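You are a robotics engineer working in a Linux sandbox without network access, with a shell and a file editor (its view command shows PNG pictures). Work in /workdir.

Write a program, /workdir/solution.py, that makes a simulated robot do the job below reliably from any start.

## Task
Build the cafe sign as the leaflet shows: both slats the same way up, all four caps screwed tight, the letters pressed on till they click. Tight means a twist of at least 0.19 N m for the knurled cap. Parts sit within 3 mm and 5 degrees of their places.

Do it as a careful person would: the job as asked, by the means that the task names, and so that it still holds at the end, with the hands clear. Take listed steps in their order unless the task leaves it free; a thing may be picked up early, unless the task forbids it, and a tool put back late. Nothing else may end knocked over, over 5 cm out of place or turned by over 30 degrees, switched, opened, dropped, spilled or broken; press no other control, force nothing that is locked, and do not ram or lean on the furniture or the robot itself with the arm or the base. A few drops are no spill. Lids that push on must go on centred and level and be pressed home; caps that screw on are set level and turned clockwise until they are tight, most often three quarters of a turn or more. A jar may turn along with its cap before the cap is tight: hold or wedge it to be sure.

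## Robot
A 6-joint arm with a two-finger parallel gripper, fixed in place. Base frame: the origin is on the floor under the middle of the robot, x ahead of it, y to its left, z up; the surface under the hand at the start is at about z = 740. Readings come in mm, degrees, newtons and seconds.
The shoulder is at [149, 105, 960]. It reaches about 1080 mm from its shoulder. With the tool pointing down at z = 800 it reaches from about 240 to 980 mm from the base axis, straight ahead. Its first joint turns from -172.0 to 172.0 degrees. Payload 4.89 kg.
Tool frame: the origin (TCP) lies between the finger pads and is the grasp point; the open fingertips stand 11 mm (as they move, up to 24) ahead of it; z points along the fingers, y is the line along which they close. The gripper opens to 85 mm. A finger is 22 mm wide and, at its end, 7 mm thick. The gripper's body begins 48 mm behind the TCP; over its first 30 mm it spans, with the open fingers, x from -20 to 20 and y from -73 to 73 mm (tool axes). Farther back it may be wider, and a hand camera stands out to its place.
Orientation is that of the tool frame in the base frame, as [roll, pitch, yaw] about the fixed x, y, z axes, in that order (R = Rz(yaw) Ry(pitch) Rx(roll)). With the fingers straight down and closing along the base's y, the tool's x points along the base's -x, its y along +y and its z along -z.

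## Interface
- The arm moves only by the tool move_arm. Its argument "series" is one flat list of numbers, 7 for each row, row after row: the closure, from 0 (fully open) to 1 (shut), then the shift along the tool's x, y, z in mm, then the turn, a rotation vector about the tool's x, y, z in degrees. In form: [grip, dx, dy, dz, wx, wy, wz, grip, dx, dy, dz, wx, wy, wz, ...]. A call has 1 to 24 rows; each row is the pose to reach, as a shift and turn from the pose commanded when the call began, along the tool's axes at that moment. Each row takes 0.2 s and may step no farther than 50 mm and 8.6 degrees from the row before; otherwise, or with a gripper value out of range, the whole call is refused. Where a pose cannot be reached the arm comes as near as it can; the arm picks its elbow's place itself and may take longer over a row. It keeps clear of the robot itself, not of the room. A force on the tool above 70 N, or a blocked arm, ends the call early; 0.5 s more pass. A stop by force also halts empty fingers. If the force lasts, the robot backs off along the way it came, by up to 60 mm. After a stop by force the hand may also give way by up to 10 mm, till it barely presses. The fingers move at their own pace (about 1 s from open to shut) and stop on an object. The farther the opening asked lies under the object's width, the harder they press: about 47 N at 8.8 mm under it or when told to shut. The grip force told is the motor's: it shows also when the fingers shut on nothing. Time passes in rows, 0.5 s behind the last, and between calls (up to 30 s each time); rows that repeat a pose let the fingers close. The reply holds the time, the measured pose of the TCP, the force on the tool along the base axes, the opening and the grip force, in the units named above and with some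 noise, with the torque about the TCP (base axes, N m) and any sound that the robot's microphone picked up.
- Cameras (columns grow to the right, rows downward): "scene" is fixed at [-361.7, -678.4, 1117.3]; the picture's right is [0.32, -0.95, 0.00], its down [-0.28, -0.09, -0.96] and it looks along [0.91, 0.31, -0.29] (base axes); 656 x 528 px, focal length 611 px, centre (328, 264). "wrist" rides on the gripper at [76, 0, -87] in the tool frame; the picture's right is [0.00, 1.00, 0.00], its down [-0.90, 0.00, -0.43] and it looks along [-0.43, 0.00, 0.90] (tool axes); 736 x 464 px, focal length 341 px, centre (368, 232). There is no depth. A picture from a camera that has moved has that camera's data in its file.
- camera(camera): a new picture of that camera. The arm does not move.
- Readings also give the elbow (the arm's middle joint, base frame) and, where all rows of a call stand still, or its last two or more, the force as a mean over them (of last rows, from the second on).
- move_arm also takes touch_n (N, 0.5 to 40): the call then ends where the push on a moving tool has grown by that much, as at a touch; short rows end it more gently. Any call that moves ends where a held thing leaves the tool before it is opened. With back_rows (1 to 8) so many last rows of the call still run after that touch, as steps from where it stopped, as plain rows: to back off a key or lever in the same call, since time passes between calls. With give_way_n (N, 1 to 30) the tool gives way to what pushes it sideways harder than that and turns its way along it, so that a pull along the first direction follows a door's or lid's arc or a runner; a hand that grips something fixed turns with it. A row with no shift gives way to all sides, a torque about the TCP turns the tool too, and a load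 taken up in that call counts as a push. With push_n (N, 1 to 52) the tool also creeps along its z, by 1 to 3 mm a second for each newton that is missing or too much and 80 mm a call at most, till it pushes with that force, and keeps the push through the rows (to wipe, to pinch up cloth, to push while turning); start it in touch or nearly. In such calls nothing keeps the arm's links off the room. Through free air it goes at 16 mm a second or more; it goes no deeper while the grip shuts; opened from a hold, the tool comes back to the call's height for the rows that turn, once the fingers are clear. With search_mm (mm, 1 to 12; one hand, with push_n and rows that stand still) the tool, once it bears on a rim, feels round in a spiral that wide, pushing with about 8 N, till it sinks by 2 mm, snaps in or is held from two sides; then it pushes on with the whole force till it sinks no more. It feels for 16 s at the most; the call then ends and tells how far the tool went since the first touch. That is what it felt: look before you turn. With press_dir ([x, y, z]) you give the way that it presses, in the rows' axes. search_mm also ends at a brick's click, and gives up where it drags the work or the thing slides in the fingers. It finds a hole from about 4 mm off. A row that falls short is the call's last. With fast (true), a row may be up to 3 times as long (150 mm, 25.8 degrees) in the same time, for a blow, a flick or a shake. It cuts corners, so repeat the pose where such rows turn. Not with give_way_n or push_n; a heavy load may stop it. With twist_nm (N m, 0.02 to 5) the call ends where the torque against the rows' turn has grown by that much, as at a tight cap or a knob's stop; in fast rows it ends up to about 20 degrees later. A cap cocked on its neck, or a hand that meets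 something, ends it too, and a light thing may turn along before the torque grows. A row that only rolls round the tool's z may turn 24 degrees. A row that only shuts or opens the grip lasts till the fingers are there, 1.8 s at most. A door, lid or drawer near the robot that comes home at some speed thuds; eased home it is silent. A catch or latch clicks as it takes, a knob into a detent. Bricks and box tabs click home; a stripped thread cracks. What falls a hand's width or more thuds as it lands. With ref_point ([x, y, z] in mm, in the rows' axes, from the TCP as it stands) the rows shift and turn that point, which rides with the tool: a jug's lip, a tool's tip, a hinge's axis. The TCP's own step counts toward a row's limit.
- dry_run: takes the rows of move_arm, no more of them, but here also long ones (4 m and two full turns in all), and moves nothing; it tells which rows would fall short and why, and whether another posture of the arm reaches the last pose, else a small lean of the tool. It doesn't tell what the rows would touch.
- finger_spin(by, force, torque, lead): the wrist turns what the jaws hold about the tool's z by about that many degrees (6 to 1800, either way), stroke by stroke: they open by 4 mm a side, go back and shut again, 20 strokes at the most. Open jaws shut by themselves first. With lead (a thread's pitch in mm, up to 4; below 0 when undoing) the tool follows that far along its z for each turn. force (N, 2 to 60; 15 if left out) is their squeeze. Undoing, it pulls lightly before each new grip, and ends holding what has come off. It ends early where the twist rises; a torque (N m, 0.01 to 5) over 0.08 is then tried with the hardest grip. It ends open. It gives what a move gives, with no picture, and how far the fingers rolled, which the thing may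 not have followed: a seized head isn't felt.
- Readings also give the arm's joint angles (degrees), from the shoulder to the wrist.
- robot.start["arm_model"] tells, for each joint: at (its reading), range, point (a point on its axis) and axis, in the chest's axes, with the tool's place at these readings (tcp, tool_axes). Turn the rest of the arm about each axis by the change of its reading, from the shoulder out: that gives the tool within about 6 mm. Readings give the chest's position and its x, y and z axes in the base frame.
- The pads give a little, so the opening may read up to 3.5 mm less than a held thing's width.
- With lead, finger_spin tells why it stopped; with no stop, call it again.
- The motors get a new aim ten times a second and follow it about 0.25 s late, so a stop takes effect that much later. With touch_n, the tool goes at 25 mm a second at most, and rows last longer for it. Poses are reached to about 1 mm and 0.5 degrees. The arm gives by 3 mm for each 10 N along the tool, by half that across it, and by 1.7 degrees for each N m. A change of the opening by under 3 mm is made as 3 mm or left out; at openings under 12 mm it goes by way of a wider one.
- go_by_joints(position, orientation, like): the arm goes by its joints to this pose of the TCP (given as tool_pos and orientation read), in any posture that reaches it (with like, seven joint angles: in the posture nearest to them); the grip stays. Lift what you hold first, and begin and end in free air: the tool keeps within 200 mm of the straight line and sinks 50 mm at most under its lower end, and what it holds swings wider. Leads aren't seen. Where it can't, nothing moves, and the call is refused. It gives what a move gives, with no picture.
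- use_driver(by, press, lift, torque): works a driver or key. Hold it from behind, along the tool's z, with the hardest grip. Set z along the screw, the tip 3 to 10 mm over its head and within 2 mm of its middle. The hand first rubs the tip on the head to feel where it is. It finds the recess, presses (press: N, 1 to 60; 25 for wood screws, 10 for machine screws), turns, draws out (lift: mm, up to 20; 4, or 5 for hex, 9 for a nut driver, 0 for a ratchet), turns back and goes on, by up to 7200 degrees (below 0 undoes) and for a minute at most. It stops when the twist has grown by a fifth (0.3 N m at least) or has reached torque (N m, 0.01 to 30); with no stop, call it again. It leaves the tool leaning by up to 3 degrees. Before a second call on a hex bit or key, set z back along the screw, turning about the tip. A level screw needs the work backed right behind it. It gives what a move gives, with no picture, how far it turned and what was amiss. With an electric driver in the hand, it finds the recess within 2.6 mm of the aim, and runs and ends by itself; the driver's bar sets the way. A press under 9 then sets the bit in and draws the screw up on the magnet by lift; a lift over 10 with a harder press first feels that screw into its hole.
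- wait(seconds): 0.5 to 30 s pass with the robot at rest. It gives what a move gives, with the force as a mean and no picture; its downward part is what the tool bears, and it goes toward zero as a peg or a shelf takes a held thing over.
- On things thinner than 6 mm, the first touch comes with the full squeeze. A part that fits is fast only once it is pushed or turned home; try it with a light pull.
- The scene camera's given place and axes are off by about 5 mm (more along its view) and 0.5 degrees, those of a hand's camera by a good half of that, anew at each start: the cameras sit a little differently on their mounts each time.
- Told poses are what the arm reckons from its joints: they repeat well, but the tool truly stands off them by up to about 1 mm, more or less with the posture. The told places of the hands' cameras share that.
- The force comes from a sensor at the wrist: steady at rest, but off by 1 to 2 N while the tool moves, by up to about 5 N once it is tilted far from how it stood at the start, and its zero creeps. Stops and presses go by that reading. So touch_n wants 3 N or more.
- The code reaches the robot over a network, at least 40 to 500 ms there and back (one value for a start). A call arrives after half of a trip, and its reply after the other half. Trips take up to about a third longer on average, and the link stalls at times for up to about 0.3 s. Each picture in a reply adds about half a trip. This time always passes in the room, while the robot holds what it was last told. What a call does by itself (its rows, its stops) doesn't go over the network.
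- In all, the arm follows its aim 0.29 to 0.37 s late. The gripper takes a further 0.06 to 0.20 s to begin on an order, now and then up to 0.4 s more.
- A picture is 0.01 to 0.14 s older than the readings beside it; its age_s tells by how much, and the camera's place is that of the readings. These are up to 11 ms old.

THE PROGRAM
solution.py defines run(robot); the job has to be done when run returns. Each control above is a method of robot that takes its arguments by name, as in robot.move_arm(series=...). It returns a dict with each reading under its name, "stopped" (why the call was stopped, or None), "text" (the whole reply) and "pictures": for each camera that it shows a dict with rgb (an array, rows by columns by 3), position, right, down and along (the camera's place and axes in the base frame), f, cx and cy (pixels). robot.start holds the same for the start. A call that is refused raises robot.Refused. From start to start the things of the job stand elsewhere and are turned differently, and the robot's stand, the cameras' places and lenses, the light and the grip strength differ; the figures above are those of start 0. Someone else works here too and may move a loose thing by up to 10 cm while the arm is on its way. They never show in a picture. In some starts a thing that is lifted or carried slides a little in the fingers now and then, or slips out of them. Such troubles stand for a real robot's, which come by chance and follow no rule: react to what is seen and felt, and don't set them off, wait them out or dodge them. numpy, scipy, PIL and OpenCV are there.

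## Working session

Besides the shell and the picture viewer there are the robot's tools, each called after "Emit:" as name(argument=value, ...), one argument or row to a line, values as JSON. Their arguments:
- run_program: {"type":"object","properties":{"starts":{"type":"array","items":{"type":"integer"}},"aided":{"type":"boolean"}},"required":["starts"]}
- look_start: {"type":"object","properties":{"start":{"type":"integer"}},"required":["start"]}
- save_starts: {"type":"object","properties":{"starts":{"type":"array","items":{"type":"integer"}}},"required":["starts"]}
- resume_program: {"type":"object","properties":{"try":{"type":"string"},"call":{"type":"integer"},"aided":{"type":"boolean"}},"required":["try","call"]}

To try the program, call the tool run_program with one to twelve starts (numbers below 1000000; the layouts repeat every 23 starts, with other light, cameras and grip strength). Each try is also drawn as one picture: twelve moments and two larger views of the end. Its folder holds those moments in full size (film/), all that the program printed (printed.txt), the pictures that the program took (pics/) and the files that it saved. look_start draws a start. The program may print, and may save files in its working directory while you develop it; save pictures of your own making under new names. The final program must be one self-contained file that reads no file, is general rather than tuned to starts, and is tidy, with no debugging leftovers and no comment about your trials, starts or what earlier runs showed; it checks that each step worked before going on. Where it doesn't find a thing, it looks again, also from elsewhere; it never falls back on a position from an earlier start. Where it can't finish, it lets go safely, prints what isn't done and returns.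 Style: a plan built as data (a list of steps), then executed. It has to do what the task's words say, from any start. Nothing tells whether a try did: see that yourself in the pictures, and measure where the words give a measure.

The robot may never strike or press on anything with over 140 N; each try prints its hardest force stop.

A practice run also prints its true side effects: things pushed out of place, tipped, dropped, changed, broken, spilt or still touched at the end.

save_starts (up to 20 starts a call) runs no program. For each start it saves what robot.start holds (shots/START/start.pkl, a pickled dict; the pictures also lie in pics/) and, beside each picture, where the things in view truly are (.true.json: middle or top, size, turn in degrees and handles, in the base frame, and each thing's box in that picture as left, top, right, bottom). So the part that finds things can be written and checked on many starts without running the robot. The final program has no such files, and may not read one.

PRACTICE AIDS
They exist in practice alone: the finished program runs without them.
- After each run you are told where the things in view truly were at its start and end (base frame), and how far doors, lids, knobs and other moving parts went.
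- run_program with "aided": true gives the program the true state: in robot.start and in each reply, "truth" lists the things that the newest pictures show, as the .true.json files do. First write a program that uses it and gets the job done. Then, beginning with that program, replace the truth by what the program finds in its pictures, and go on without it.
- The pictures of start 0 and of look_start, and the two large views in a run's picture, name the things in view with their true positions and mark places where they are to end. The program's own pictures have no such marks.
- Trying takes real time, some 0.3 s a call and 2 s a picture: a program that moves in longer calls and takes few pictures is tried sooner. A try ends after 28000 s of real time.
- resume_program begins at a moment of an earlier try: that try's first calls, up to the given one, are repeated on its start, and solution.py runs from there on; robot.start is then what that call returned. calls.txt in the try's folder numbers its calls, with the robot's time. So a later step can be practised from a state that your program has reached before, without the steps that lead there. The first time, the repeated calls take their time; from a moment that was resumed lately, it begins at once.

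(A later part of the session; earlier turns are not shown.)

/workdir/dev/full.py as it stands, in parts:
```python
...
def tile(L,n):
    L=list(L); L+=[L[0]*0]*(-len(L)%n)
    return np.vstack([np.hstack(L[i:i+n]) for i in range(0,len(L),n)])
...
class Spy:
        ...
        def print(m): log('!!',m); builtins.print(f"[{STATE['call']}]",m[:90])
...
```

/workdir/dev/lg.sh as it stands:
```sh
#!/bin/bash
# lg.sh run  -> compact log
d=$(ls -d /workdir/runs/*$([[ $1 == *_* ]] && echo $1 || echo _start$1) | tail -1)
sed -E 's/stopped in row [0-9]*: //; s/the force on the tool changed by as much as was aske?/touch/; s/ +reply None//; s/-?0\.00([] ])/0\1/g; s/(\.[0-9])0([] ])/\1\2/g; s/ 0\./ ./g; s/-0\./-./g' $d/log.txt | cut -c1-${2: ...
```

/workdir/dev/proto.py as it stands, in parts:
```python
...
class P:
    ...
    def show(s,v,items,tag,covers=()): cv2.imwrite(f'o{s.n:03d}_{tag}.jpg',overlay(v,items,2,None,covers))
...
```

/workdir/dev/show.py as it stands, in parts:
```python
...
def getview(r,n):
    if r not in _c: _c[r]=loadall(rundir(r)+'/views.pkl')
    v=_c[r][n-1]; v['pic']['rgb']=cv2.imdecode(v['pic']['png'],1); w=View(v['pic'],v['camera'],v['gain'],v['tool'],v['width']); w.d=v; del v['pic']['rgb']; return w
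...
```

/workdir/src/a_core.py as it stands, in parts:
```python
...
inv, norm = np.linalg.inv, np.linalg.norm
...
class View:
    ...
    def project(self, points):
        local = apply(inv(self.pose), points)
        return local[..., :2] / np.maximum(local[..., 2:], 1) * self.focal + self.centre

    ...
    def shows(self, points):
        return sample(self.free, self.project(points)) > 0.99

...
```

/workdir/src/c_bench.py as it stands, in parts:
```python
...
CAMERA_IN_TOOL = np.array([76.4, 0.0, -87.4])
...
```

Emit:
run_program(
  starts=[3,5,6,10,15,11],
)

```text
start 3: the program ran to its end; ended at 1158 s after 562 calls; force stops 0; side effects: none; picture: runs/016_start3/film.png
truly, at the start (base frame, mm): sign backboard middle [639.0, 96.0, 766.0], turned -95.0 degrees; sign spacer middle [812.0, -54.0, 750.0], turned -131.0 degrees; sign spacer middle [498.0, -82.0, 750.0], turned -5.0 degrees; sign spacer middle [543.0, -260.0, 750.0], turned 168.0 degrees; sign spacer middle [713.0, -210.0, 750.0], turned -73.0 degrees; teal arrow slat middle [700.0, 444.0, 758.0], turned 2.0 degrees; white letter slat middle [707.0, 361.0, 761.0], turned 4.0 degrees; knurled cap middle [518.0, -392.0, 748.0], turned 132.0 degrees; knurled cap middle [428.0, -125.0, 748.0], turned -53.0 degrees; knurled cap middle [936.0, -135.0, 748.0], turned 90.0 degrees; knurled cap middle [567.0, -320.0, 748.0], turned -130.0 degrees; raised f letter middle [627.0, -398.0, 747.0], turned -176.0 degrees; raised e letter middle [780.0, 78.0, 747.0], turned 54.0 degrees; raised c letter middle [855.0, 42.0, 747.0], turned -153.0 degrees; raised a letter middle [819.0, -249.0, 747.0], turned 93.0 degrees; sign leaflet middle [1002.0, 151.0, 873.0], turned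 -88.0 degrees
truly, at the end (base frame, mm): sign backboard middle [638.0, 97.0, 766.0], turned -95.0 degrees; sign spacer middle [586.0, -35.0, 768.0], turned -126.0 degrees; sign spacer middle [666.0, -41.0, 768.0], turned 61.0 degrees; teal arrow slat middle [598.0, 101.0, 780.0], turned -95.0 degrees; white letter slat middle [678.0, 93.0, 783.0], turned -95.0 degrees; knurled cap middle [587.0, -34.0, 791.0], turned -177.0 degrees; knurled cap middle [689.0, 228.0, 791.0], turned -126.0 degrees; knurled cap middle [667.0, -41.0, 791.0], turned 100.0 degrees; knurled cap middle [610.0, 235.0, 791.0], turned -93.0 degrees; raised f letter middle [627.0, -398.0, 747.0], turned -176.0 degrees; raised e letter middle [780.0, 78.0, 747.0], turned 54.0 degrees; raised c letter middle [684.0, 168.0, 790.0], turned -95.0 degrees; raised a letter middle [799.0, -204.0, 760.0], turned -72.0 degrees
[372] Setback: the arm was stopped on its way (stopped in row 7: the held thing left the tool; t
[477] Setback: the arm was stopped on its way (stopped in row 5: the held thing left the tool; t
[519] Setback: no letter A was found where the hand can take it
[558] Setback: no letter A was found where the hand can take it
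[562] Not done: set the letter A on its pins; press the letter A till it clicks; set the letter

start 5: the program ran to its end; ended at 1025 s after 476 calls; force stops 0; side effects: none; picture: runs/016_start5/film.png
truly, at the start (base frame, mm): sign backboard middle [599.0, 202.0, 766.0], turned -9.0 degrees; sign spacer middle [555.0, -285.0, 750.0], turned 44.0 degrees; sign spacer middle [868.0, 88.0, 750.0], turned -124.0 degrees; sign spacer middle [923.0, 9.0, 750.0], turned -170.0 degrees; sign spacer middle [608.0, 33.0, 750.0], turned 62.0 degrees; teal arrow slat middle [701.0, 546.0, 758.0], turned -3.0 degrees; white letter slat middle [725.0, 460.0, 761.0], turned -2.0 degrees; knurled cap middle [690.0, -143.0, 748.0], turned -9.0 degrees; knurled cap middle [516.0, 2.0, 748.0], turned 114.0 degrees; knurled cap middle [640.0, -54.0, 748.0], turned 4.0 degrees; knurled cap middle [953.0, -39.0, 748.0], turned -21.0 degrees; raised f letter middle [670.0, 47.0, 747.0], turned 87.0 degrees; raised e letter middle [744.0, -66.0, 747.0], turned 153.0 degrees; raised c letter middle [800.0, 49.0, 747.0], turned -138.0 degrees; raised a letter middle [522.0, -185.0, 747.0], turned 95.0 degrees
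truly, at the end (base frame, mm): sign backboard middle [597.0, 201.0, 766.0], turned -9.0 degrees; sign spacer middle [458.0, 182.0, 768.0], turned 118.0 degrees; sign spacer middle [737.0, 219.0, 768.0], turned 179.0 degrees; sign spacer middle [723.0, 140.0, 768.0], turned -136.0 degrees; sign spacer middle [470.0, 262.0, 768.0], turned 60.0 degrees; teal arrow slat middle [591.0, 161.0, 780.0], turned -9.0 degrees; white letter slat middle [603.0, 241.0, 783.0], turned -9.0 degrees; knurled cap middle [457.0, 183.0, 791.0], turned 34.0 degrees; knurled cap middle [470.0, 262.0, 791.0], turned 68.0 degrees; knurled cap middle [737.0, 219.0, 791.0], turned -86.0 degrees; knurled cap middle [930.0, 54.0, 748.0], turned -23.0 degrees; raised f letter middle [670.0, 47.0, 747.0], turned 87.0 degrees; raised e letter middle [744.0, -66.0, 747.0], turned 153.0 degrees; raised c letter middle [800.0, 49.0, 747.0], turned -138.0 degrees; raised a letter middle [522.0, -185.0, 747.0], turned 95.0 degrees
[205] Setback: the arm was stopped on its way (stopped in row 6: the held thing left the tool; t
[411] Setback: no cap was found where the hand can take it
[438] Setback: no cap was found where the hand can take it
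[472] Setback: no cap was found where the hand can take it
[476] Not done: set a cap on the lower right stud; screw the lower right cap tight; set the lett

start 6: the program ran to its end; ended at 1225 s after 695 calls; force stops 0; side effects: none; picture: runs/016_start6/film.png
truly, at the start (base frame, mm): sign backboard middle [638.0, 330.0, 766.0], turned -171.0 degrees; sign spacer middle [538.0, -261.0, 750.0], turned 80.0 degrees; sign spacer middle [460.0, -210.0, 750.0], turned 126.0 degrees; sign spacer middle [866.0, -14.0, 750.0], turned 152.0 degrees; sign spacer middle [421.0, 158.0, 750.0], turned 175.0 degrees; teal arrow slat middle [645.0, 607.0, 758.0], turned -3.0 degrees; white letter slat middle [653.0, 512.0, 761.0], turned 5.0 degrees; knurled cap middle [634.0, 104.0, 748.0], turned 103.0 degrees; knurled cap middle [652.0, -121.0, 748.0], turned -2.0 degrees; knurled cap middle [577.0, 148.0, 748.0], turned -171.0 degrees; knurled cap middle [718.0, 90.0, 748.0], turned -92.0 degrees; raised f letter middle [780.0, 76.0, 747.0], turned -146.0 degrees; raised e letter middle [636.0, -69.0, 747.0], turned 69.0 degrees; raised c letter middle [446.0, -138.0, 747.0], turned -44.0 degrees; raised a letter middle [507.0, 79.0, 747.0], turned -1.0 degrees
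truly, at the end (base frame, mm): sign backboard middle [620.0, 324.0, 766.0], turned -171.0 degrees; sign spacer middle [494.0, 264.0, 768.0], turned -177.0 degrees; sign spacer middle [481.0, 344.0, 768.0], turned 166.0 degrees; sign spacer middle [760.0, 304.0, 768.0], turned -131.0 degrees; teal arrow slat middle [627.0, 284.0, 780.0], turned 8.0 degrees; white letter slat middle [615.0, 363.0, 783.0], turned 9.0 degrees; knurled cap middle [748.0, 384.0, 791.0], turned -6.0 degrees; knurled cap middle [493.0, 264.0, 791.0], turned 85.0 degrees; knurled cap middle [481.0, 343.0, 791.0], turned -173.0 degrees; knurled cap middle [760.0, 304.0, 791.0], turned -54.0 degrees; raised f letter middle [639.0, 367.0, 791.0], turned 8.0 degrees; raised e letter middle [621.0, 163.0, 747.0], turned 84.0 degrees; raised c letter middle [541.0, 352.0, 791.0], turned 9.0 degrees; raised a letter middle [590.0, 360.0, 791.0], turned 8.0 degrees
[151] Setback: the fingers did not get the white slat
[279] Setback: the cap does not go down on to its seat
[625] Setback: the board keeps moving
[658] Setback: the board keeps moving
[689] Setback: the board keeps moving
[695] Not done: set the letter E on its pins; press the letter E till it clicks; check the finis

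start 10: the program ran to its end; ended at 336 s after 203 calls; force stops 0; side effects: none; picture: runs/016_start10/film.png
truly, at the start (base frame, mm): sign backboard middle [360.0, 486.0, 766.0], turned -152.0 degrees; sign spacer middle [571.0, 623.0, 750.0], turned -14.0 degrees; sign spacer middle [621.0, 345.0, 750.0], turned -77.0 degrees; sign spacer middle [489.0, 319.0, 750.0], turned 78.0 degrees; sign spacer middle [561.0, 319.0, 750.0], turned 87.0 degrees; teal arrow slat middle [224.0, 830.0, 758.0], turned 42.0 degrees; white letter slat middle [267.0, 762.0, 761.0], turned 44.0 degrees; knurled cap middle [473.0, 241.0, 748.0], turned 156.0 degrees; knurled cap middle [676.0, 158.0, 748.0], turned -123.0 degrees; knurled cap middle [702.0, 269.0, 748.0], turned -177.0 degrees; knurled cap middle [509.0, 399.0, 748.0], turned -109.0 degrees; raised f letter middle [417.0, 193.0, 747.0], turned -35.0 degrees; raised e letter middle [616.0, 276.0, 747.0], turned -32.0 degrees; raised c letter middle [632.0, 553.0, 747.0], turned 65.0 degrees; raised a letter middle [731.0, 562.0, 747.0], turned -162.0 degrees
truly, at the end (base frame, mm): sign backboard middle [359.0, 485.0, 766.0], turned -151.0 degrees; sign spacer middle [259.0, 385.0, 768.0], turned 19.0 degrees; sign spacer middle [458.0, 585.0, 768.0], turned -113.0 degrees; sign spacer middle [382.0, 310.0, 749.0], turned 179.0 degrees; sign spacer middle [222.0, 455.0, 768.0], turned 96.0 degrees; teal arrow slat middle [224.0, 830.0, 758.0], turned 42.0 degrees; white letter slat middle [267.0, 762.0, 761.0], turned 44.0 degrees; knurled cap middle [473.0, 241.0, 748.0], turned 156.0 degrees; knurled cap middle [676.0, 158.0, 748.0], turned -123.0 degrees; knurled cap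 middle [702.0, 269.0, 748.0], turned -177.0 degrees; raised f letter middle [417.0, 193.0, 747.0], turned -35.0 degrees; raised e letter middle [616.0, 276.0, 747.0], turned -32.0 degrees
[97] Setback: the arm was stopped on its way (stopped in row 6: the held thing left the tool; t
[151] Setback: no spacer was found where the hand can take it
[172] Setback: no spacer was found where the hand can take it
[199] Setback: no spacer was found where the hand can take it
[203] Not done: put a spacer on the lower right stud; lay the white slat on the upper studs; lay

start 15: the program ran to its end; ended at 953 s after 525 calls; force stops 0; side effects: none; picture: runs/016_start15/film.png
truly, at the start (base frame, mm): sign backboard middle [433.0, 637.0, 766.0], turned -51.0 degrees; sign spacer middle [697.0, 422.0, 750.0], turned 41.0 degrees; sign spacer middle [420.0, 458.0, 750.0], turned -47.0 degrees; sign spacer middle [832.0, 349.0, 750.0], turned -157.0 degrees; sign spacer middle [268.0, 511.0, 750.0], turned -124.0 degrees; teal arrow slat middle [176.0, 884.0, 758.0], turned 45.0 degrees; white letter slat middle [254.0, 841.0, 761.0], turned 39.0 degrees; knurled cap middle [525.0, 396.0, 748.0], turned -122.0 degrees; knurled cap middle [591.0, 285.0, 748.0], turned -138.0 degrees; knurled cap middle [634.0, 152.0, 748.0], turned -161.0 degrees; knurled cap middle [642.0, 416.0, 748.0], turned 59.0 degrees; raised f letter middle [618.0, 651.0, 747.0], turned -140.0 degrees; raised e letter middle [680.0, 312.0, 747.0], turned -113.0 degrees; raised c letter middle [309.0, 304.0, 747.0], turned 40.0 degrees; raised a letter middle [740.0, 529.0, 747.0], turned 162.0 degrees
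truly, at the end (base frame, mm): sign backboard middle [432.0, 635.0, 766.0], turned -51.0 degrees; sign spacer middle [548.0, 554.0, 768.0], turned 108.0 degrees; sign spacer middle [485.0, 505.0, 768.0], turned -136.0 degrees; teal arrow slat middle [401.0, 610.0, 780.0], turned -51.0 degrees; white letter slat middle [464.0, 659.0, 783.0], turned -51.0 degrees; knurled cap middle [379.0, 765.0, 791.0], turned -160.0 degrees; knurled cap middle [317.0, 715.0, 791.0], turned -133.0 degrees; knurled cap middle [486.0, 504.0, 791.0], turned -127.0 degrees; knurled cap middle [548.0, 555.0, 791.0], turned 110.0 degrees; raised f letter middle [480.0, 640.0, 791.0], turned -51.0 degrees; raised e letter middle [511.0, 601.0, 791.0], turned -52.0 degrees; raised c letter middle [417.0, 718.0, 791.0], turned -51.0 degrees; raised a letter middle [449.0, 679.0, 791.0], turned -51.0 degrees
[525] The sign is built.

start 11: the program ran to its end; ended at 825 s after 453 calls; force stops 0; side effects: none; picture: runs/016_start11/film.png
truly, at the start (base frame, mm): sign backboard middle [672.0, 672.0, 766.0], turned -37.0 degrees; sign spacer middle [951.0, 300.0, 750.0], turned -48.0 degrees; sign spacer middle [814.0, 275.0, 750.0], turned 0.0 degrees; sign spacer middle [474.0, 529.0, 750.0], turned 25.0 degrees; sign spacer middle [691.0, 327.0, 750.0], turned -137.0 degrees; teal arrow slat middle [380.0, 884.0, 758.0], turned 45.0 degrees; white letter slat middle [419.0, 812.0, 761.0], turned 47.0 degrees; knurled cap middle [521.0, 614.0, 748.0], turned -114.0 degrees; knurled cap middle [763.0, 379.0, 748.0], turned -1.0 degrees; knurled cap middle [874.0, 398.0, 748.0], turned -123.0 degrees; knurled cap middle [853.0, 504.0, 748.0], turned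 105.0 degrees; raised f letter middle [679.0, 258.0, 747.0], turned -27.0 degrees; raised e letter middle [763.0, 212.0, 747.0], turned -122.0 degrees; raised c letter middle [618.0, 411.0, 747.0], turned -99.0 degrees; raised a letter middle [897.0, 170.0, 747.0], turned 71.0 degrees
truly, at the end (base frame, mm): sign backboard middle [592.0, 657.0, 768.0], turned -40.0 degrees; sign spacer middle [670.0, 540.0, 768.0], turned -8.0 degrees; sign spacer middle [721.0, 602.0, 769.0], turned 75.0 degrees; teal arrow slat middle [567.0, 627.0, 782.0], turned -40.0 degrees; white letter slat middle [618.0, 687.0, 786.0], turned -40.0 degrees; knurled cap middle [506.0, 598.0, 748.0], turned -115.0 degrees; knurled cap middle [763.0, 379.0, 748.0], turned -1.0 degrees; knurled cap middle [514.0, 517.0, 748.0], turned -85.0 degrees; knurled cap middle [853.0, 504.0, 748.0], turned 105.0 degrees; raised f letter middle [679.0, 258.0, 747.0], turned -27.0 degrees; raised e letter middle [763.0, 212.0, 747.0], turned -122.0 degrees; raised c letter middle [618.0, 411.0, 747.0], turned -99.0 degrees; raised a letter middle [897.0, 170.0, 747.0], turned 71.0 degrees
[241] Setback: the board keeps moving
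[385] Setback: the board keeps moving
[416] Setback: the board keeps moving
[447] Setback: the board keeps moving
[453] Not done: set a cap on the upper left stud; screw the upper left cap tight; set a cap on t
```

```bash
cd /workdir; ls runs | tail -7; dev/lg.sh 15 | awk '/set a cap on the upper right/{f=1} /set a cap on the lower left/{f=0} /set the letter A/{f=1} /set the letter F/{f=0} /check the fin/{f=1} f'
```

```text
015_start11
016_start10
016_start11
016_start15
016_start3
016_start5
016_start6
260 444s p49 STEP set a cap on the upper right stud
263 448s p50  approach cap [642.57 415.92 0] 0 2.37 [[cap [-.3 -.27 0] 1.0]]
264 450s p50    spin [-.1 .2 -.1]
264 450s p50    way [-.53 -.55 -.36] [-.1 .2 -.1]
266 453s p50    way [0.27 .25 -.66] [-.1 .2 -.1]
270 457s p51  gripped 0 24.4 38.6 [0.07 -.43 0] .75 [212.99 -4.84]
273 462s p52  held [-.02 -.01 .01 0 0 0] .77 [0 -.29 .88 -.31 -1.59 0] .90
273 462s p52  board [0.11 .15 .03] .67
273 462s p52    spin [0 -.2 .12]
273 462s p52    way [0.79 .16 -10.21] [0 -.2 .12]
274 464s p52    way [0.19 -.44 .29] [-.1 -.2 .12]
276 466s p52    way [-.31 .16 -.01] [0 -.2 .12]
278 469s p52    way [1.19 -.04 -.11] [0 -.2 .12]
280 471s p52    way [-.41 -.14 .09] [0 -.2 .12]
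282 474s p52  lined [0.46 .28 12.71 -.16 .15 .12] [181.24 45.73]
283 475s p52 touch [548.0 556.5 817.3] [0.2 .5 -.3] [-.03 .04 -.02] 24.40
285 476s p53  held [0 .01 -.69 0 0 0] .79 [0 0 .45 .67 -1.86 0] .90
285 476s p53  gap 7.61 [0 .9 0] [-.09 .01 -.02]
286 481s p53 it sank and bears again, or is held from two sides;  [548.0 555.6 813.2] [0.5 1.0 .5] [-.03 -.02 -.02] 24.40
286 481s p53  searched time_s: 481.0 tool_pos: [548.0, 555.6, 813.2] orientation: [-179.9, .4, -96.0] force: [0.5, 1.0, .5] mean force: [-.62, -.98, 5.42] wrist_torque: [
286 481s p53  gap 3.31 [0.5 1.0 .5] [-.03 -.02 -.02]
290 486s p54  board [0.07 -.32 -.09] .88
290 486s p54  check cap [-.55 .63 0 0 0 0] .94
290 486s p54 STEP screw the upper right cap tight
294 494s p55  board [0.54 .67 -.17] .86
294 494s p55    spin [0.1 .3 -.17]
294 494s p55    way [0.79 -.64 -8.46] [0.1 .3 -.17]
295 496s p55    way [-.01 .26 .14] [0.1 .3 .33]
298 503s p55  stroke True [548.2 555.0 69.46] -161.97 [-2.0 2.8 2.8] [-.07 -.09 .03] 24.1 21.30
302 514s p55  stroke True [548.0 555.1 67.26] -161.85 [-2.5 2.7 2.6] [-.06 .01 .08] 24.8 21.60
306 528s p55  stroke True [548.1 555.0 67.06] -161.93 [-1.3 3.0 3.8] [-.09 .08 .09] 24.8 22.10
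310 542s p55  stroke True [548.1 554.8 67.06] -161.52 [-1.9 3.3 4.1] [-.07 .01 .08] 24.8 21.60
314 553s p55 the torque grew by the amount asked; the commanded p [547.6 554.3 806.7] [-.6 -1.0 2.2] [0.03 -.06 -.17] 24.10
314 553s p55  stroke False [547.6 554.3 67.06] 10.89 [-.6 -1.0 2.2] [0.03 -.06 -.17] 24.1 23.80
315 566s p55 the twist at the wrist rose to the torque asked for [547.6 554.4 806.9] [0.5 .7 -.1] [-.07 .1 -.01] 36.30
315 566s p55  spin [547.6 554.4 67.26] 9.0 2
319 570s p56  board [-.07 -1.04 .09] .89
319 570s p56  check cap [-.79 .27 0 0 0 0] .96
451 842s p72 STEP set the letter A on its pins
454 846s p73  approach letter A [739.45 528.93 0] 0 39.06 [[letter A [0.2 .25 0] .97]]
455 848s p73    spin [-.3 -.1 .19]
455 848s p73    way [0.25 -.02 .25] [-.3 -.1 .19]
459 853s p74  gripped 0 39.9 37.4 [-.06 .16 .09] .49 [63.12 -46.72]
463 860s p75  held [-.05 0 -.33 0 0 -.39] .69 [-1.43 -.11 -2.12 .1 1.89 -.28] .83
463 860s p75  board [0.88 .34 .15] .79
463 860s p75  print [-.04 -.04 -.64 0 0 -.02] .98
463 860s p75    spin [-.1 .2 -.55]
463 860s p75    way [0.57 -.02 -10.61] [-.1 .2 -.55]
464 862s p75    way [-.53 .18 -.21] [-.1 .2 -.55]
466 864s p75    way [-.33 .08 -.01] [-.1 .2 -.55]
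466 864s p75  lined [0.18 .25 10.01 .1 .2 -.55] [141.67 78.17]
467 866s p75 touch [448.6 678.2 809.1] [0.4 -.2 .8] [0.05 .06 .01] 39.90
467 866s p75  gap .77 [0.4 -.2 .8] [0.05 .06 .01]
468 868s p75  push 18 [448.8 678.5 69.26] [-2.4 -3.3 17.6]
469 870s p75    reply snap  [448.6 678.7 808.0] [-5.4 -7.0 32.3] [-.32 .25 .06] 39.90
469 870s p75  push 32 [448.6 678.7 68.36] [-5.4 -7.0 32.3]
474 878s p76  board [-1.29 -.03 -.12] .79
474 878s p76  check letter A [0.92 -.08 0 0 0 .64] .92
474 878s p76 STEP press the letter A till it clicks
521 948s p84 STEP check the finished sign
524 950s p85  board [0.05 -.15 .01] .78
524 950s p85  check white slat [1.15 .52 -1.34 -.56 .18 .13] .94
524 950s p85  check teal slat [-.33 .33 -1.25 -.01 .19 .01] .99
524 950s p85  check cap [0.69 -.49 0 0 0 0] .96
524 950s p85  check cap [-.4 .22 0 0 0 0] .96
524 950s p85  check cap [1.15 -.3 0 0 0 0] .71
524 950s p85  check cap [-.27 .57 0 0 0 0] .88
524 950s p85  check letter C [1.23 -.16 0 0 0 -.13] .98
524 950s p85  check letter A [0.93 -.14 0 0 0 .66] .96
524 950s p85  check letter F [0.95 -.2 0 0 0 .11] .98
524 950s p85  check letter E [0.45 -.1 0 0 0 -.62] .94
525 953s p85 !! The sign is built.
```

```bash
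cd /workdir; for s in 3 5 10; do echo == $s; dev/lg.sh $s 330| grep -B2 -A8 'left the tool;.*\[' | grep -E 'gripped|left the tool;.*\[|FALLEN'; done; echo == 6; dev/lg.sh 6 | grep -B5 'did not get'; dev/lg.sh 6 | awk '$1>600 && $1<626' | grep -v -E 'spin|way'; echo == 11; dev/lg.sh 11 | awk '($1>215 && $1<242)||($1>360 && $1<386)' | grep -v -E 'spin|way'
```

```text
== 3
371 780s p60  gripped 0 24.8 43.0 [-.11 .32 0] .85 [326.62 3.27]
372 783s p60 the held thing left the tool; the commanded pose is  [546.7 -243.1 840.3] [-1.1 .1 .2] [-.01 -.17 0] 13.20
378 791s p61 FALLEN [[letter E 780 78.0 .86] [letter C 855.0 42.0 .85] [letter A 819.0 -250 .85] [letter F 627.0 -397.0 .91] [cap 555.0 -295.0 .73]]
386 805s p63  gripped 0 24.4 42.6 [-.62 -.76 0] .83 [354.41 4.23]
476 991s p74  gripped 0 40 42.3 [-.16 -.3 .55] .62 [127.05 -59.71]
477 993s p74 the held thing left the tool; the commanded pose is  [801.2 -202.9 841.1] [-.5 .7 .1] [-.11 -.09 .03] 28.40
483 1002s p75 FALLEN [[letter F 627.0 -397.0 .91] [letter E 780 78.0 .95]]
== 5
204 394s p44  gripped 0 24.5 40.6 [-.55 -.04 0] .79 [33.06 1.21]
205 397s p44 the held thing left the tool; the commanded pose is  [827.7 40.7 840.4] [-.4 .4 .1] [-.05 -.04 -.02] 12.90
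211 406s p45 FALLEN [[cap 519.0 2.0 .88] [letter A 524.0 -186.0 .98] [letter E 746.0 -67.0 .97] [cap 693.0 -144.0 .69] [letter F 670 47.0 .99] [cap 640 -54.0 .85] [letter C 800 50 1.0]]
219 420s p47  gripped 0 24.5 40 [-.51 -.07 0] .79 [477.73 -3.17]
== 10
96 162s p27  gripped 0 17.9 39.9 [0.66 .56 0] .94 [396.08 -1.84]
97 164s p27 the held thing left the tool; the commanded pose is  [384.6 349.0 840.1] [0.1 0 .1] [0.01 .03 0] 6.40
103 172s p28 FALLEN [[teal slat 220 831.0 .96] [white slat 263.0 763.0 .96] [letter F 415.0 196.0 .87] [spacer 567.0 626.0 .97] [letter C 629.0 558.0 .96] [letter A 728.0 566.0 .92] [cap 675.0 163.0 .94] [letter E 616.0 275.0 .9] [cap 703.0 268.0 .96] [cap 473.0 241.0 1.0] [cap 509.0 399.0 .92]]
== 6
146 234s p35  slat white slat [653.48 511.4 16.0 0 0 4.82] .89
146 234s p35  approach white slat [654.56 512.0 16.0] 0 13.04 [[white slat [-1.08 -.6 0] .89]]
147 236s p35    spin [0.1 -.1 -.02]
147 236s p35    way [-.42 .3 -.04] [0.1 -.1 -.02]
151 241s p36  gripped 0 51.6 42.3 [0.79 .47 -.03] .39 [143.06 -26.09]
151 241s p36 !! Setback: the fingers did not get the white slat
602 1071s p109  approach letter E [634.77 -69.23 0] 0 44.71 [[letter E [0.37 -.86 0] .9]]
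607 1078s p110  gripped 0 40 42.8 [0.78 -.93 .2] .91 [351.1 89.34]
610 1083s p111  held [-.03 -.02 -.05 0 0 -.29] .86 [-.21 -.11 .33 -.4 -.67 -.41] .88
610 1083s p111  board [-.34 -.82 .38] .36
613 1088s p112  board [-.16 .63 .1] .64
616 1094s p113  held [-.03 -.02 .11 0 0 0] .88 [-.11 -.09 .32 -.39 -.71 -.09] .87
616 1094s p113  board [-.28 -.71 .06] .31
619 1099s p114  board [0.25 -.69 -.09] .78
622 1104s p115  held [-.02 0 .06 0 0 .08] .86 [-.07 -.06 .24 -.28 -.79 .05] .86
622 1104s p115  board [-.39 -.5 .32] .41
625 1109s p116  board [-.08 .03 .01] .78
625 1109s p116 !! Setback: the board keeps moving
== 11
222 411s p45  gripped 0 52.1 49.9 [0.07 .32 .04] .44 [39.37 -10.84]
226 421s p46  held [-1.18 -.13 1.58 -.03 -.07 -.07] .95 [-1.19 -.13 1.58 -.03 -.06 -.07] .95
226 421s p46  board [0 1.03 .4] .49
229 427s p47  board [-.06 .04 .01] .57
232 434s p48  held [0 -.01 -.01 -.03 .01 -.04] .94 [0 -.01 -.02 -.04 .01 -.04] .94
232 434s p48  board [0 1.01 .36] .49
235 440s p49  board [-.05 -.18 -.03] .59
238 447s p50  held [0 -.01 -.01 -.08 .02 -.06] .95 [0 -.01 -.02 -.09 .02 -.06] .95
238 447s p50  board [0 .89 .39] .49
241 454s p51  board [0.13 .26 -.01] .63
241 454s p51 !! Setback: the board keeps moving
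361 670s p78  held [0 0 -.42 0 0 0] .75 [0.27 .07 -.05 .34 -1.51 0] .79
361 670s p78  gap 6.28 [0.7 -1.1 1.4] [0.1 .18 -.02]
364 674s p79  held [0.03 -.08 .36 0 0 0] .9 [-.24 .12 .51 1.13 .67 0] .90
364 674s p79  board [0.91 .61 .22] .34
367 679s p80  board [-2.1 2.44 -.29] .49
370 683s p81 spot white slat 1.82
373 687s p82  board [0.07 -.49 .23] .54
376 692s p83  held [0.01 -.04 .05 0 0 0] .9 [0.01 .02 -.04 .29 .23 0] .90
376 692s p83  board [2.91 -1.74 .2] .27
379 696s p84  board [0.08 .13 .05] .54
382 701s p85  held [-.04 .07 .33 0 0 0] .77 [-.97 .5 1.14 1.42 .89 0] .92
382 701s p85  board [2.79 -1.87 .24] .28
385 706s p86  board [-.32 -.28 0] .54
385 706s p86 !! Setback: the board keeps moving
```

```bash
cd /workdir; python3 dev/show.py 3 0.45 3:75 10:28 6:36 6:111 11:46 11:47 11:79 11:80 15:74; dev/lg.sh 11 | awk '($1>241 && $1<362)' | grep -v -E 'spin|way|searched|held' | cut -c1-130; echo; dev/lg.sh 6 | awk '($1>195 && $1<300)' | grep -v -E 'spin|way|searched|held'| cut -c1-130
```

```text
244 462s p51 touch [418.4 811.3 765.7] [1.0 0 .5] [-.06 .18 .01] 51.40
244 462s p51  set down [-1.52 -.48 1.85 -.14 -.23 .44]
246 465s p51 STEP lay the white slat on the upper studs
249 468s p52  slat teal slat [378.74 884.89 16.0 0 0 45.2] .74
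249 468s p52  slat white slat [419.04 811.95 16.0 0 0 47.49] .91
249 468s p52  approach white slat [419.06 812.58 16.0] 0 40.93 [[white slat [-.02 -.62 0] .91]]
256 479s p53  gripped 0 51.4 49.6 [0.55 .09 .04] .46 [37.22 -9.82]
260 488s p54  board [0 .75 .44] .47
263 494s p55  board [-.09 .02 .05] .60
266 501s p56  board [0 .68 .35] .40
269 507s p57  board [0.03 .09 -.02] .64
272 514s p58  board [0 .54 .3] .58
273 517s p58  lined [0.13 .02 17.93 .07 -.04 0] [37.71 -80.7]
274 519s p58 touch [622.5 682.1 797.8] [0.7 1.1 -.4] [-.05 .08 .02] 51.40
276 520s p59  gap 11.84 [0.6 3.2 .1] [-.02 .1 .02]
277 529s p59  gap 1.74 [1.1 1.7 1.3] [-.15 .09 0]
281 536s p60  board [0.96 -2.73 -.57] .72
281 536s p60  check white slat [0.01 -.59 1.21 0 -.06 -.04] .91
281 536s p60 STEP lay the teal slat on the lower studs
284 541s p61  slat teal slat [379.39 884.28 16.0 0 0 44.83] .88
284 541s p61  approach teal slat [378.74 884.89 16.0] 12 137.91 [[teal slat [0.64 -.61 0] .88]]
291 552s p62  gripped 12 52.1 49.7 [0.4 -.72 -.04] .71 [32.24 -17.65]
295 561s p63  board [0 .59 .1] .51
304 574s p63  lined [-.14 .03 17.82 -.04 .09 -.15] [116.67 -83.88]
305 577s p63 touch [570.1 619.9 789.3] [0.3 .4 2.1] [-.07 -.1 .04] 52.10
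305 577s p63  gap .54 [0.3 .4 2.1] [-.07 -.1 .04]
309 584s p64  board [0.02 -.35 -.25] .74
309 584s p64  check teal slat [-.09 .18 .61 -.23 -.14 -.02] .92
309 584s p64 STEP set a cap on the upper left stud
312 590s p65  approach cap [874.09 398.41 0] 0 1.21 [[cap [-.09 -.76 0] .77]]
317 598s p66  gripped 0 24.8 49.8 [0.4 -.07 0] .56 [19.56 2.15]
320 605s p67  board [0.25 -.14 .14] .60
323 610s p67  lined [0.12 -.01 12.84 .09 .03 -.06] [28.44 -44.95]
324 612s p67 touch [517.9 764.6 819.2] [0.5 -.4 .9] [0.07 .09 .03] 24.80
326 613s p68  gap 12.16 [0.6 -.4 .8] [0.06 .1 .03]
329 618s p69  gap 6.58 [0.5 -.4 1.1] [0.04 .1 0]
332 622s p70  board [-2.88 .59 -.13] .63
333 624s p70  lined [0.67 -.6 13.1 -.13 -.14 0] [18.92 -44.62]
334 626s p70 touch [519.0 767.1 819.1] [1.0 .3 1.4] [-.01 .12 0] 24.80
336 627s p71  gap 12.15 [0.8 .1 .8] [0 .13 .01]
339 637s p72  gap 7.01 [2.1 2.1 .9] [0.07 .04 .01]
342 641s p73  board [-.7 .51 0] .71
345 646s p73  lined [-.58 .46 12.67 -.17 -.23 .01] [22.43 -45.56]
346 647s p73 touch [516.6 769.1 818.6] [0.6 .1 .8] [-.01 .18 .02] 24.50
348 648s p74  gap 11.66 [1.1 .3 .9] [-.02 .18 .03]
351 655s p75  gap 6.35 [1.5 .2 1.5] [0.14 .15 0]
354 659s p76  board [-3.35 .89 -.27] .72
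355 661s p76  lined [0.11 .49 12.83 -.27 -.26 .23] [19.62 -45.75]
356 663s p76 touch [516.2 772.5 819.2] [1.1 -.3 1.2] [0.08 .17 .01] 24.50
358 664s p77  gap 11.8 [1.1 -.4 .9] [0.07 .18 -.01]
361 670s p78  gap 6.28 [0.7 -1.1 1.4] [0.1 .18 -.02]

196 316s p46  approach cap [579.12 147.61 0] 0 .75 [[cap [-2.4 -.32 0] .9]]
201 322s p47  gripped 0 24.4 42.5 [0.78 .32 0] .77 [393.06 -1.85]
204 326s p48  board [1.85 .12 -.11] .58
215 340s p48  lined [-.59 .65 12.95 .14 -.02 .11] [354.56 -15.39]
216 341s p48 touch [498.3 345.6 819.1] [-.3 0 .1] [0.01 -.06 -.01] 24.40
218 342s p49  gap 11.81 [-.3 .1 -.1] [-.01 -.05 0]
221 349s p50  gap 5.83 [-.2 -.5 .1] [0.17 -.04 -.02]
224 352s p51  board [-2.28 -.1 .29] .60
231 360s p51  lined [0.68 -.37 12.54 -.36 -.32 -.26] [356.79 -15.61]
232 362s p51 touch [497.4 343.9 818.9] [-.2 -.5 .3] [0.09 -.07 .01] 24.40
234 362s p52  gap 11.65 [-.1 -.4 .2] [0.06 -.04 .01]
237 369s p53  gap 5.78 [0 -1.0 -.4] [0.23 -.01 -.02]
240 372s p54  board [-3.2 .62 .25] .63
243 376s p54  lined [-.8 -.39 12.43 -.36 -.22 -.02] [360.59 -15.25]
244 378s p54 touch [492.1 343.3 818.5] [-.6 -.1 -.4] [0.05 -.07 .01] 24.40
246 379s p55  gap 11.43 [-.2 -.3 -.5] [0.07 -.01 .01]
249 386s p56  gap 5.82 [-1.1 -3.0 .4] [0.08 -.08 -.02]
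252 389s p57  board [-3.27 .33 .25] .68
261 400s p57  lined [-.39 .56 13.15 .04 -.22 -.29] [363.72 -15.21]
262 402s p57 touch [489.0 343.1 818.5] [-.5 -.4 .1] [0.05 -.06 0] 24.00
264 402s p58  gap 10.98 [-.4 -.3 0] [0.02 -.02 0]
267 409s p59  gap 5.64 [-.1 0 .1] [-.03 -.01 .01]
270 412s p60  board [-3.26 .48 -.08] .56
273 416s p60  lined [-.11 -.27 12.83 .04 .08 .29] [365.03 -14.74]
274 418s p60 touch [486.5 342.7 818.6] [-.7 -.9 -.4] [0.1 -.07 0] 24.00
276 419s p61  gap 11.15 [-.5 -.7 -.4] [0.06 -.04 .01]
279 426s p62  gap 5.59 [-.2 -.2 0] [0.04 .03 -.01]
279 426s p62 !! Setback: the cap does not go down on to its seat
282 433s p62 touch [466.3 465.4 767.5] [-.3 -.3 .2] [0.05 -.08 .01] 24.00
282 433s p62  set down [0.19 .09 2.19 -.06 -.02 0]
284 436s p62 STEP set a cap on the upper left stud
287 439s p63  approach cap [465.37 465.01 0] 0 1.71 [[cap [0.53 .26 0] .96]]
292 446s p64  gripped 0 24.8 42.5 [-.03 1.16 0] .67 [312.97 3.77]
295 450s p65  board [-3.21 1.42 -.19] .55
```

View /workdir/dev/a.jpg

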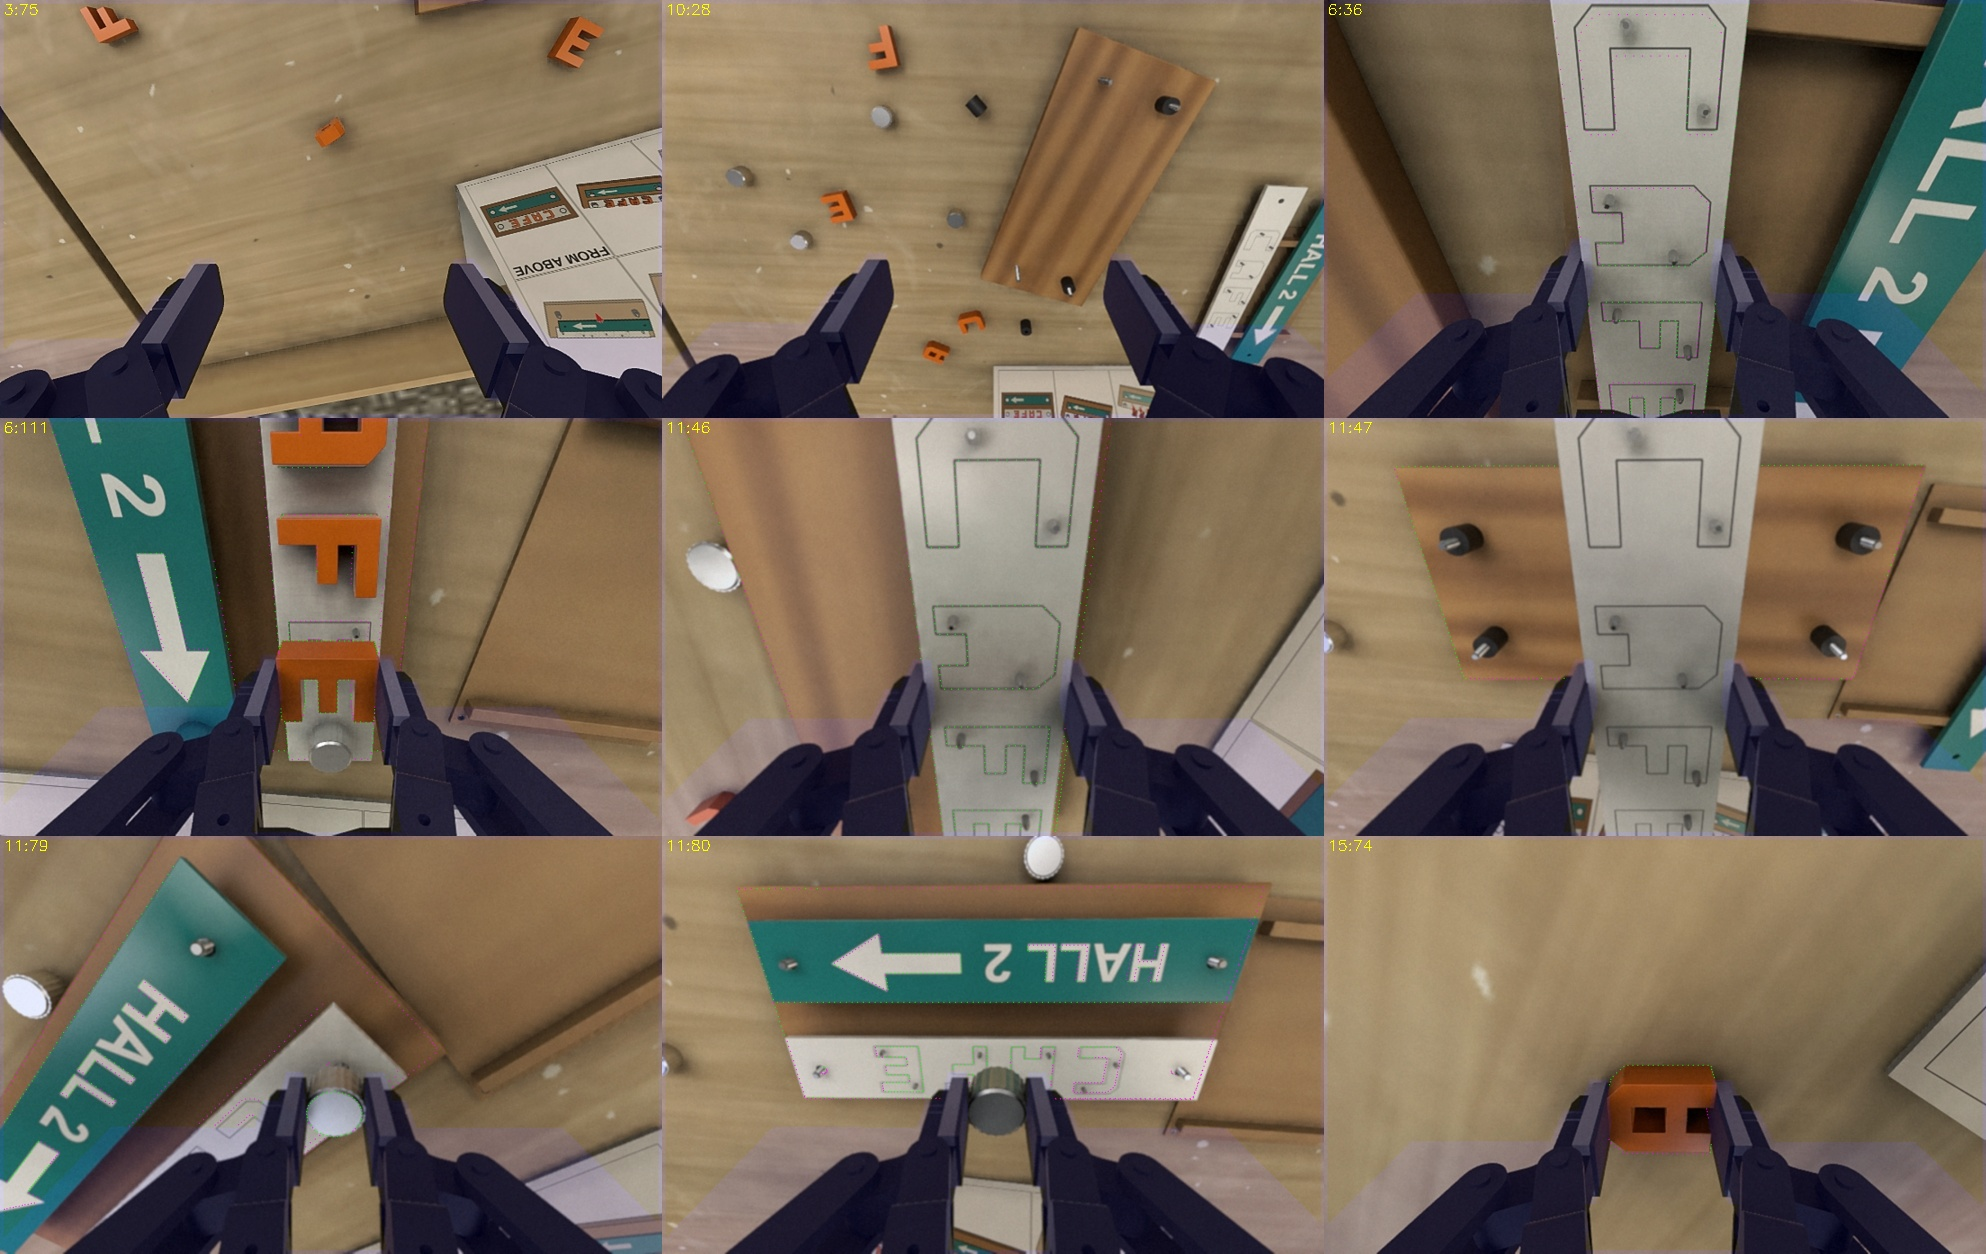

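```bash
cd /workdir; dev/lg.sh 6 400| awk '($1>200 && $1<225)' | grep -v -E ' spin | way \[' | cut -c1-260; echo; dev/lg.sh 11 | grep -E -A1 'pull' | cut -c1-130;  dev/lg.sh 11 | awk '($1>316 && $1<330)' | grep held; sed -n '219p' runs/016_start6/calls.txt | cut -c1-600; dev/lg.sh 5 500 | awk '$1>380 && $1<412' | grep -E 'survey|approach'; python3 dev/show.py 6 0.7 6:47:400 6:48:400 6:50:400 11:66:400 11:67:400 15:52:400
```

```text
201 322s p47  gripped 0 24.4 42.5 [0.78 .32 0] .77 [393.06 -1.85]
204 326s p48  held [-.02 -.01 .4 0 0 0] .69 [-1.05 -.19 2.74 -.27 -2.12 0] .92
204 326s p48  board [1.85 .12 -.11] .58
215 340s p48  lined [-.59 .65 12.95 .14 -.02 .11] [354.56 -15.39]
216 341s p48 touch [498.3 345.6 819.1] [-.3 0 .1] [0.01 -.06 -.01] 24.40
218 342s p49  held [0 .01 .05 0 0 0] .9 [-.5 -.13 .35 -.49 .97 0] .92
218 342s p49  gap 11.81 [-.3 .1 -.1] [-.01 -.05 0]
219 348s p49 it sank and bears again, or is held from two sides;  [496.5 344.2 813.9] [0.4 -.1 .8] [0.05 -.02 -.02] 24.40
219 348s p49  searched time_s: 347.5 tool_pos: [496.5, 344.2, 813.9] orientation: [179.9, -2.1, -171.5] force: [0.4, -.1, .8] mean force: [-.55, -.45, 4.86] wrist_torque: [0.05, -.02, -.02] width: 24.4 grasp_force: 43
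221 349s p50  held [0.01 .03 -.77 0 0 0] .9 [-1.07 -.06 .03 -.5 1.68 0] .94
221 349s p50  gap 5.83 [-.2 -.5 .1] [0.17 -.04 -.02]
224 352s p51  held [0.02 -.01 .81 0 0 0] .92 [-.65 -.41 1.26 -1.41 1.24 0] .92
224 352s p51  board [-2.28 -.1 .29] .60

49 96s p16  pull [-38.55 41.25 -14.3 63.51] [803.77 621.43 18.0] [-40.82 -18.93 0] 156.00
50 100s p16    spin [-.09 -.1 .02]
--
63 120s p19  pull [-52.71 26.14 -56.74 22.44] [512.4 723.04 18.0] [-39.74 -21.11 0] 180.00
64 124s p19    spin [0 .3 -.27]
--
77 145s p22  pull [-89.13 -9.66 -75.07 3.18] [690.26 540.91 18.0] [-13.52 -6.49 0] 180.00
78 148s p22    spin [0.2 -.1 .06]
320 605s p67  held [-.01 -.01 .04 0 0 0] .69 [-.75 -.05 2.54 1.87 -2.14 0] .88
326 613s p68  held [-.02 -.02 .13 0 0 0] .6 [-1.06 -.57 3.22 .81 -2.46 0] .85
327 617s p68 it sank and bears again, or is held from two sides;  [517.8 765.6 813.9] [0.3 -.4 2.1] [0.06 .08 0] 24.80
329 618s p69  held [0.08 .02 -.29 0 0 0] .81 [0.27 -.26 -.61 -1.08 -.08 0] .88
219 347.5 s move_arm
411 892s p72 survey 7 [595.07 201.24 0 0 0 -9.3] [[letter A 523.0 -184.0 .88] [letter F 670 47.0 .92] [letter E 743.0 -66.0 .87] [letter C 800 49.0 .85]]
```

View /workdir/dev/a.jpg

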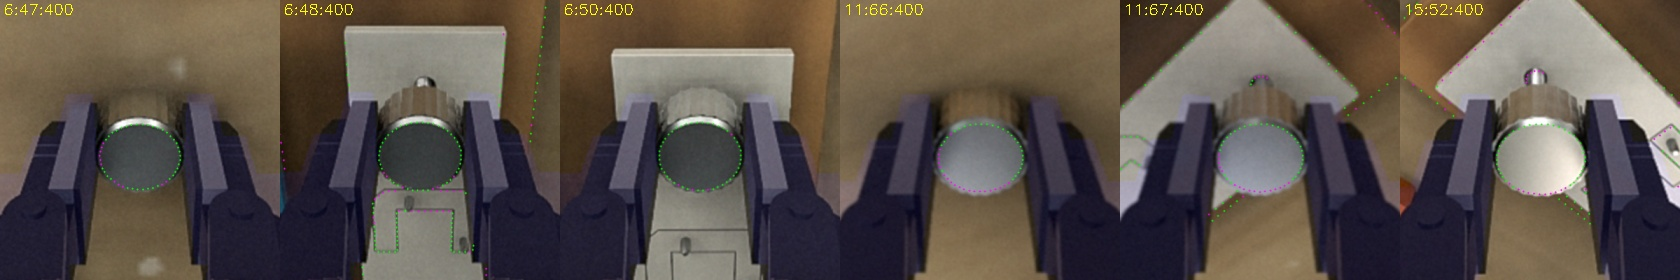

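```bash
cd /workdir; for s in 3 5 6 10 11 15; do dev/lg.sh $s | grep ' cal ' | tail -1; done; cat > /tmp/t.py <<'EOF'
import sys; sys.argv=['x']; exec(open('dev/show.py').read())
for r,ns in (('6',(46,47,48,49,50,64,65)),('11',(66,67,68,69)),('15',(51,52,53))):
    for n in ns:
        v=getview(r,n); p=v.d['pic']; tz=(np.array(p['position'])-v.tool[:3,:3]@CAMERA_IN_TOOL)[2]
        print(r,n,v.tool[:3,3],'told z',round(tz,1),'held',v.d['held'] and v.d['held'][1][:3,3])
EOF
python3 /tmp/t.py; for s in 3 5 6 15; do dev/lg.sh $s | grep -E 'STEP (put|set|lay)| gap' | awk '{if($4=="STEP") printf "\n%s %s:",$7,$8; else printf " %s",$5}' | tr '\n' '|'; echo; done
```

```text
44 89s p14 cal 1027 [-1.28 -1.27 5.62 .13 .09 .06 .15] .16
47 94s p15 cal 545 [0.86 -.3 .24 .29 -.03 .14 .13] .14
46 70s p15 cal 339 [1.5 -.35 -4.9 -.1 -.03 -.02 -.3] .20
46 73s p15 cal 431 [-1.45 -.9 -1.83 -.16 -.42 -.17 .07] .21
46 88s p15 cal 357 [-1.31 -.75 .77 -.09 -.13 -.11 -.27] .21
46 76s p15 cal 754 [-1.64 -1.96 5.19 .01 -.22 -.03 -.36] .18
6 46 [609.4 148.1 106.6] told z 846.3 held None
6 47 [576.4 147.5  27.4] told z 766.9 held None
6 48 [494.8 343.8  93.4] told z 833.1 held [-1.19  0.16 27.4 ]
6 49 [498.3 345.6  79.4] told z 819.2 held [-0.13 -0.04 24.66]
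6 50 [496.5 344.1  74.2] told z 813.8 held [-0.13 -0.03 24.61]
6 64 [465.2 466.1  27.8] told z 767.8 held None
6 65 [485.3 342.3  93.3] told z 833.2 held [-0.57 -0.22 27.81]
11 66 [874.   397.4   27.57] told z 767.3 held None
11 67 [517.   764.4   93.97] told z 833.7 held [-0.44  0.08 27.57]
11 68 [517.9  764.6   79.47] told z 819.2 held [-0.42  0.08 27.53]
11 69 [517.8  765.6   74.17] told z 814.0 held [ 0.77 -0.11 24.31]
15 51 [642.7  415.4   26.56] told z 766.5 held None
15 52 [547.3  555.6   92.76] told z 832.2 held [ 0.49 -0.01 26.56]
15 53 [548.   556.4   77.86] told z 817.6 held [ 0.51 -0.01 26.55]
|spacer on: .09|spacer on: 33.67 .27|spacer on: -.14|spacer on: .12|white slat: .28|teal slat: -.76|cap on: 3.7|cap on: 3.89|cap on: 3.97|cap on:|cap on: 8.33 3.63|letter C: .71|letter A:|letter A:|letter A:
|spacer on: -.14|spacer on: .06|spacer on: 33.45 .05|spacer on: -.24|white slat: -.33|teal slat: 12.0 -1.0|cap on:|cap on: 8.74 3.94|cap on: 7.98 3.38|cap on: 3.73|cap on:|cap on:|cap on:
|spacer on: 33.4 .2|spacer on: -.23|spacer on: 33.92 .01|spacer on: -.42|white slat:|white slat: 12.1 1.99|teal slat: 1.62|cap on: 11.81 5.83 11.65 5.78 11.43 5.82 10.98 5.64 11.15 5.59|cap on: 5.05|cap on: 5.59 5.5 9.69 4.49|cap on: 4.12|cap on: 4.78|letter C: 1.1|letter A: 1.27|letter F: 1.39|letter E:|letter E:|letter E:
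|spacer on: 33.82 -.18|spacer on: -.05|spacer on: .02|spacer on: .04|white slat: 12.98 -.42|teal slat: -1.2|cap on: 8.46 3.56|cap on: 7.61 3.31|cap on: 4.22|cap on: 4.44|letter C: .47|letter A: .77|letter F: 1.58|letter E: 2.69
```

```bash
cd /workdir; cat > /tmp/t.py <<'EOF'
import sys; sys.argv=['x']; exec(open('dev/show.py').read())
L=[]
def crops(r,ns,P,k=4):
    V=[getview(r,n) for n in ns]; V=[(n,v) for n,v in zip(ns,V) if v.shows(np.array([P]))[0]]
    V=sorted(V,key=lambda a:norm(a[1].eye-P))[:k]
    for n,v in V:
        c=v.project(np.array(P,float)); im=cv2.getRectSubPix(np.clip(v.rgb[:,:,::-1],0,255).astype('u1'),(90,90),tuple(map(float,c))); im=cv2.resize(im,(300,300),interpolation=cv2.INTER_CUBIC); cv2.putText(im,f'{r}:{n}',(3,14),0,.5,(0,255,255),1); L.append(im)
crops('5',[45]+list(range(64,88)),[930,54,8])
crops('3',list(range(75,95)),[799,-204,20])
crops('10',list(range(28,52)),[382,310,10])
cv2.imwrite('dev/a.jpg',tile(L,4))
EOF
python3 /tmp/t.py
```

```text
(no output)
```

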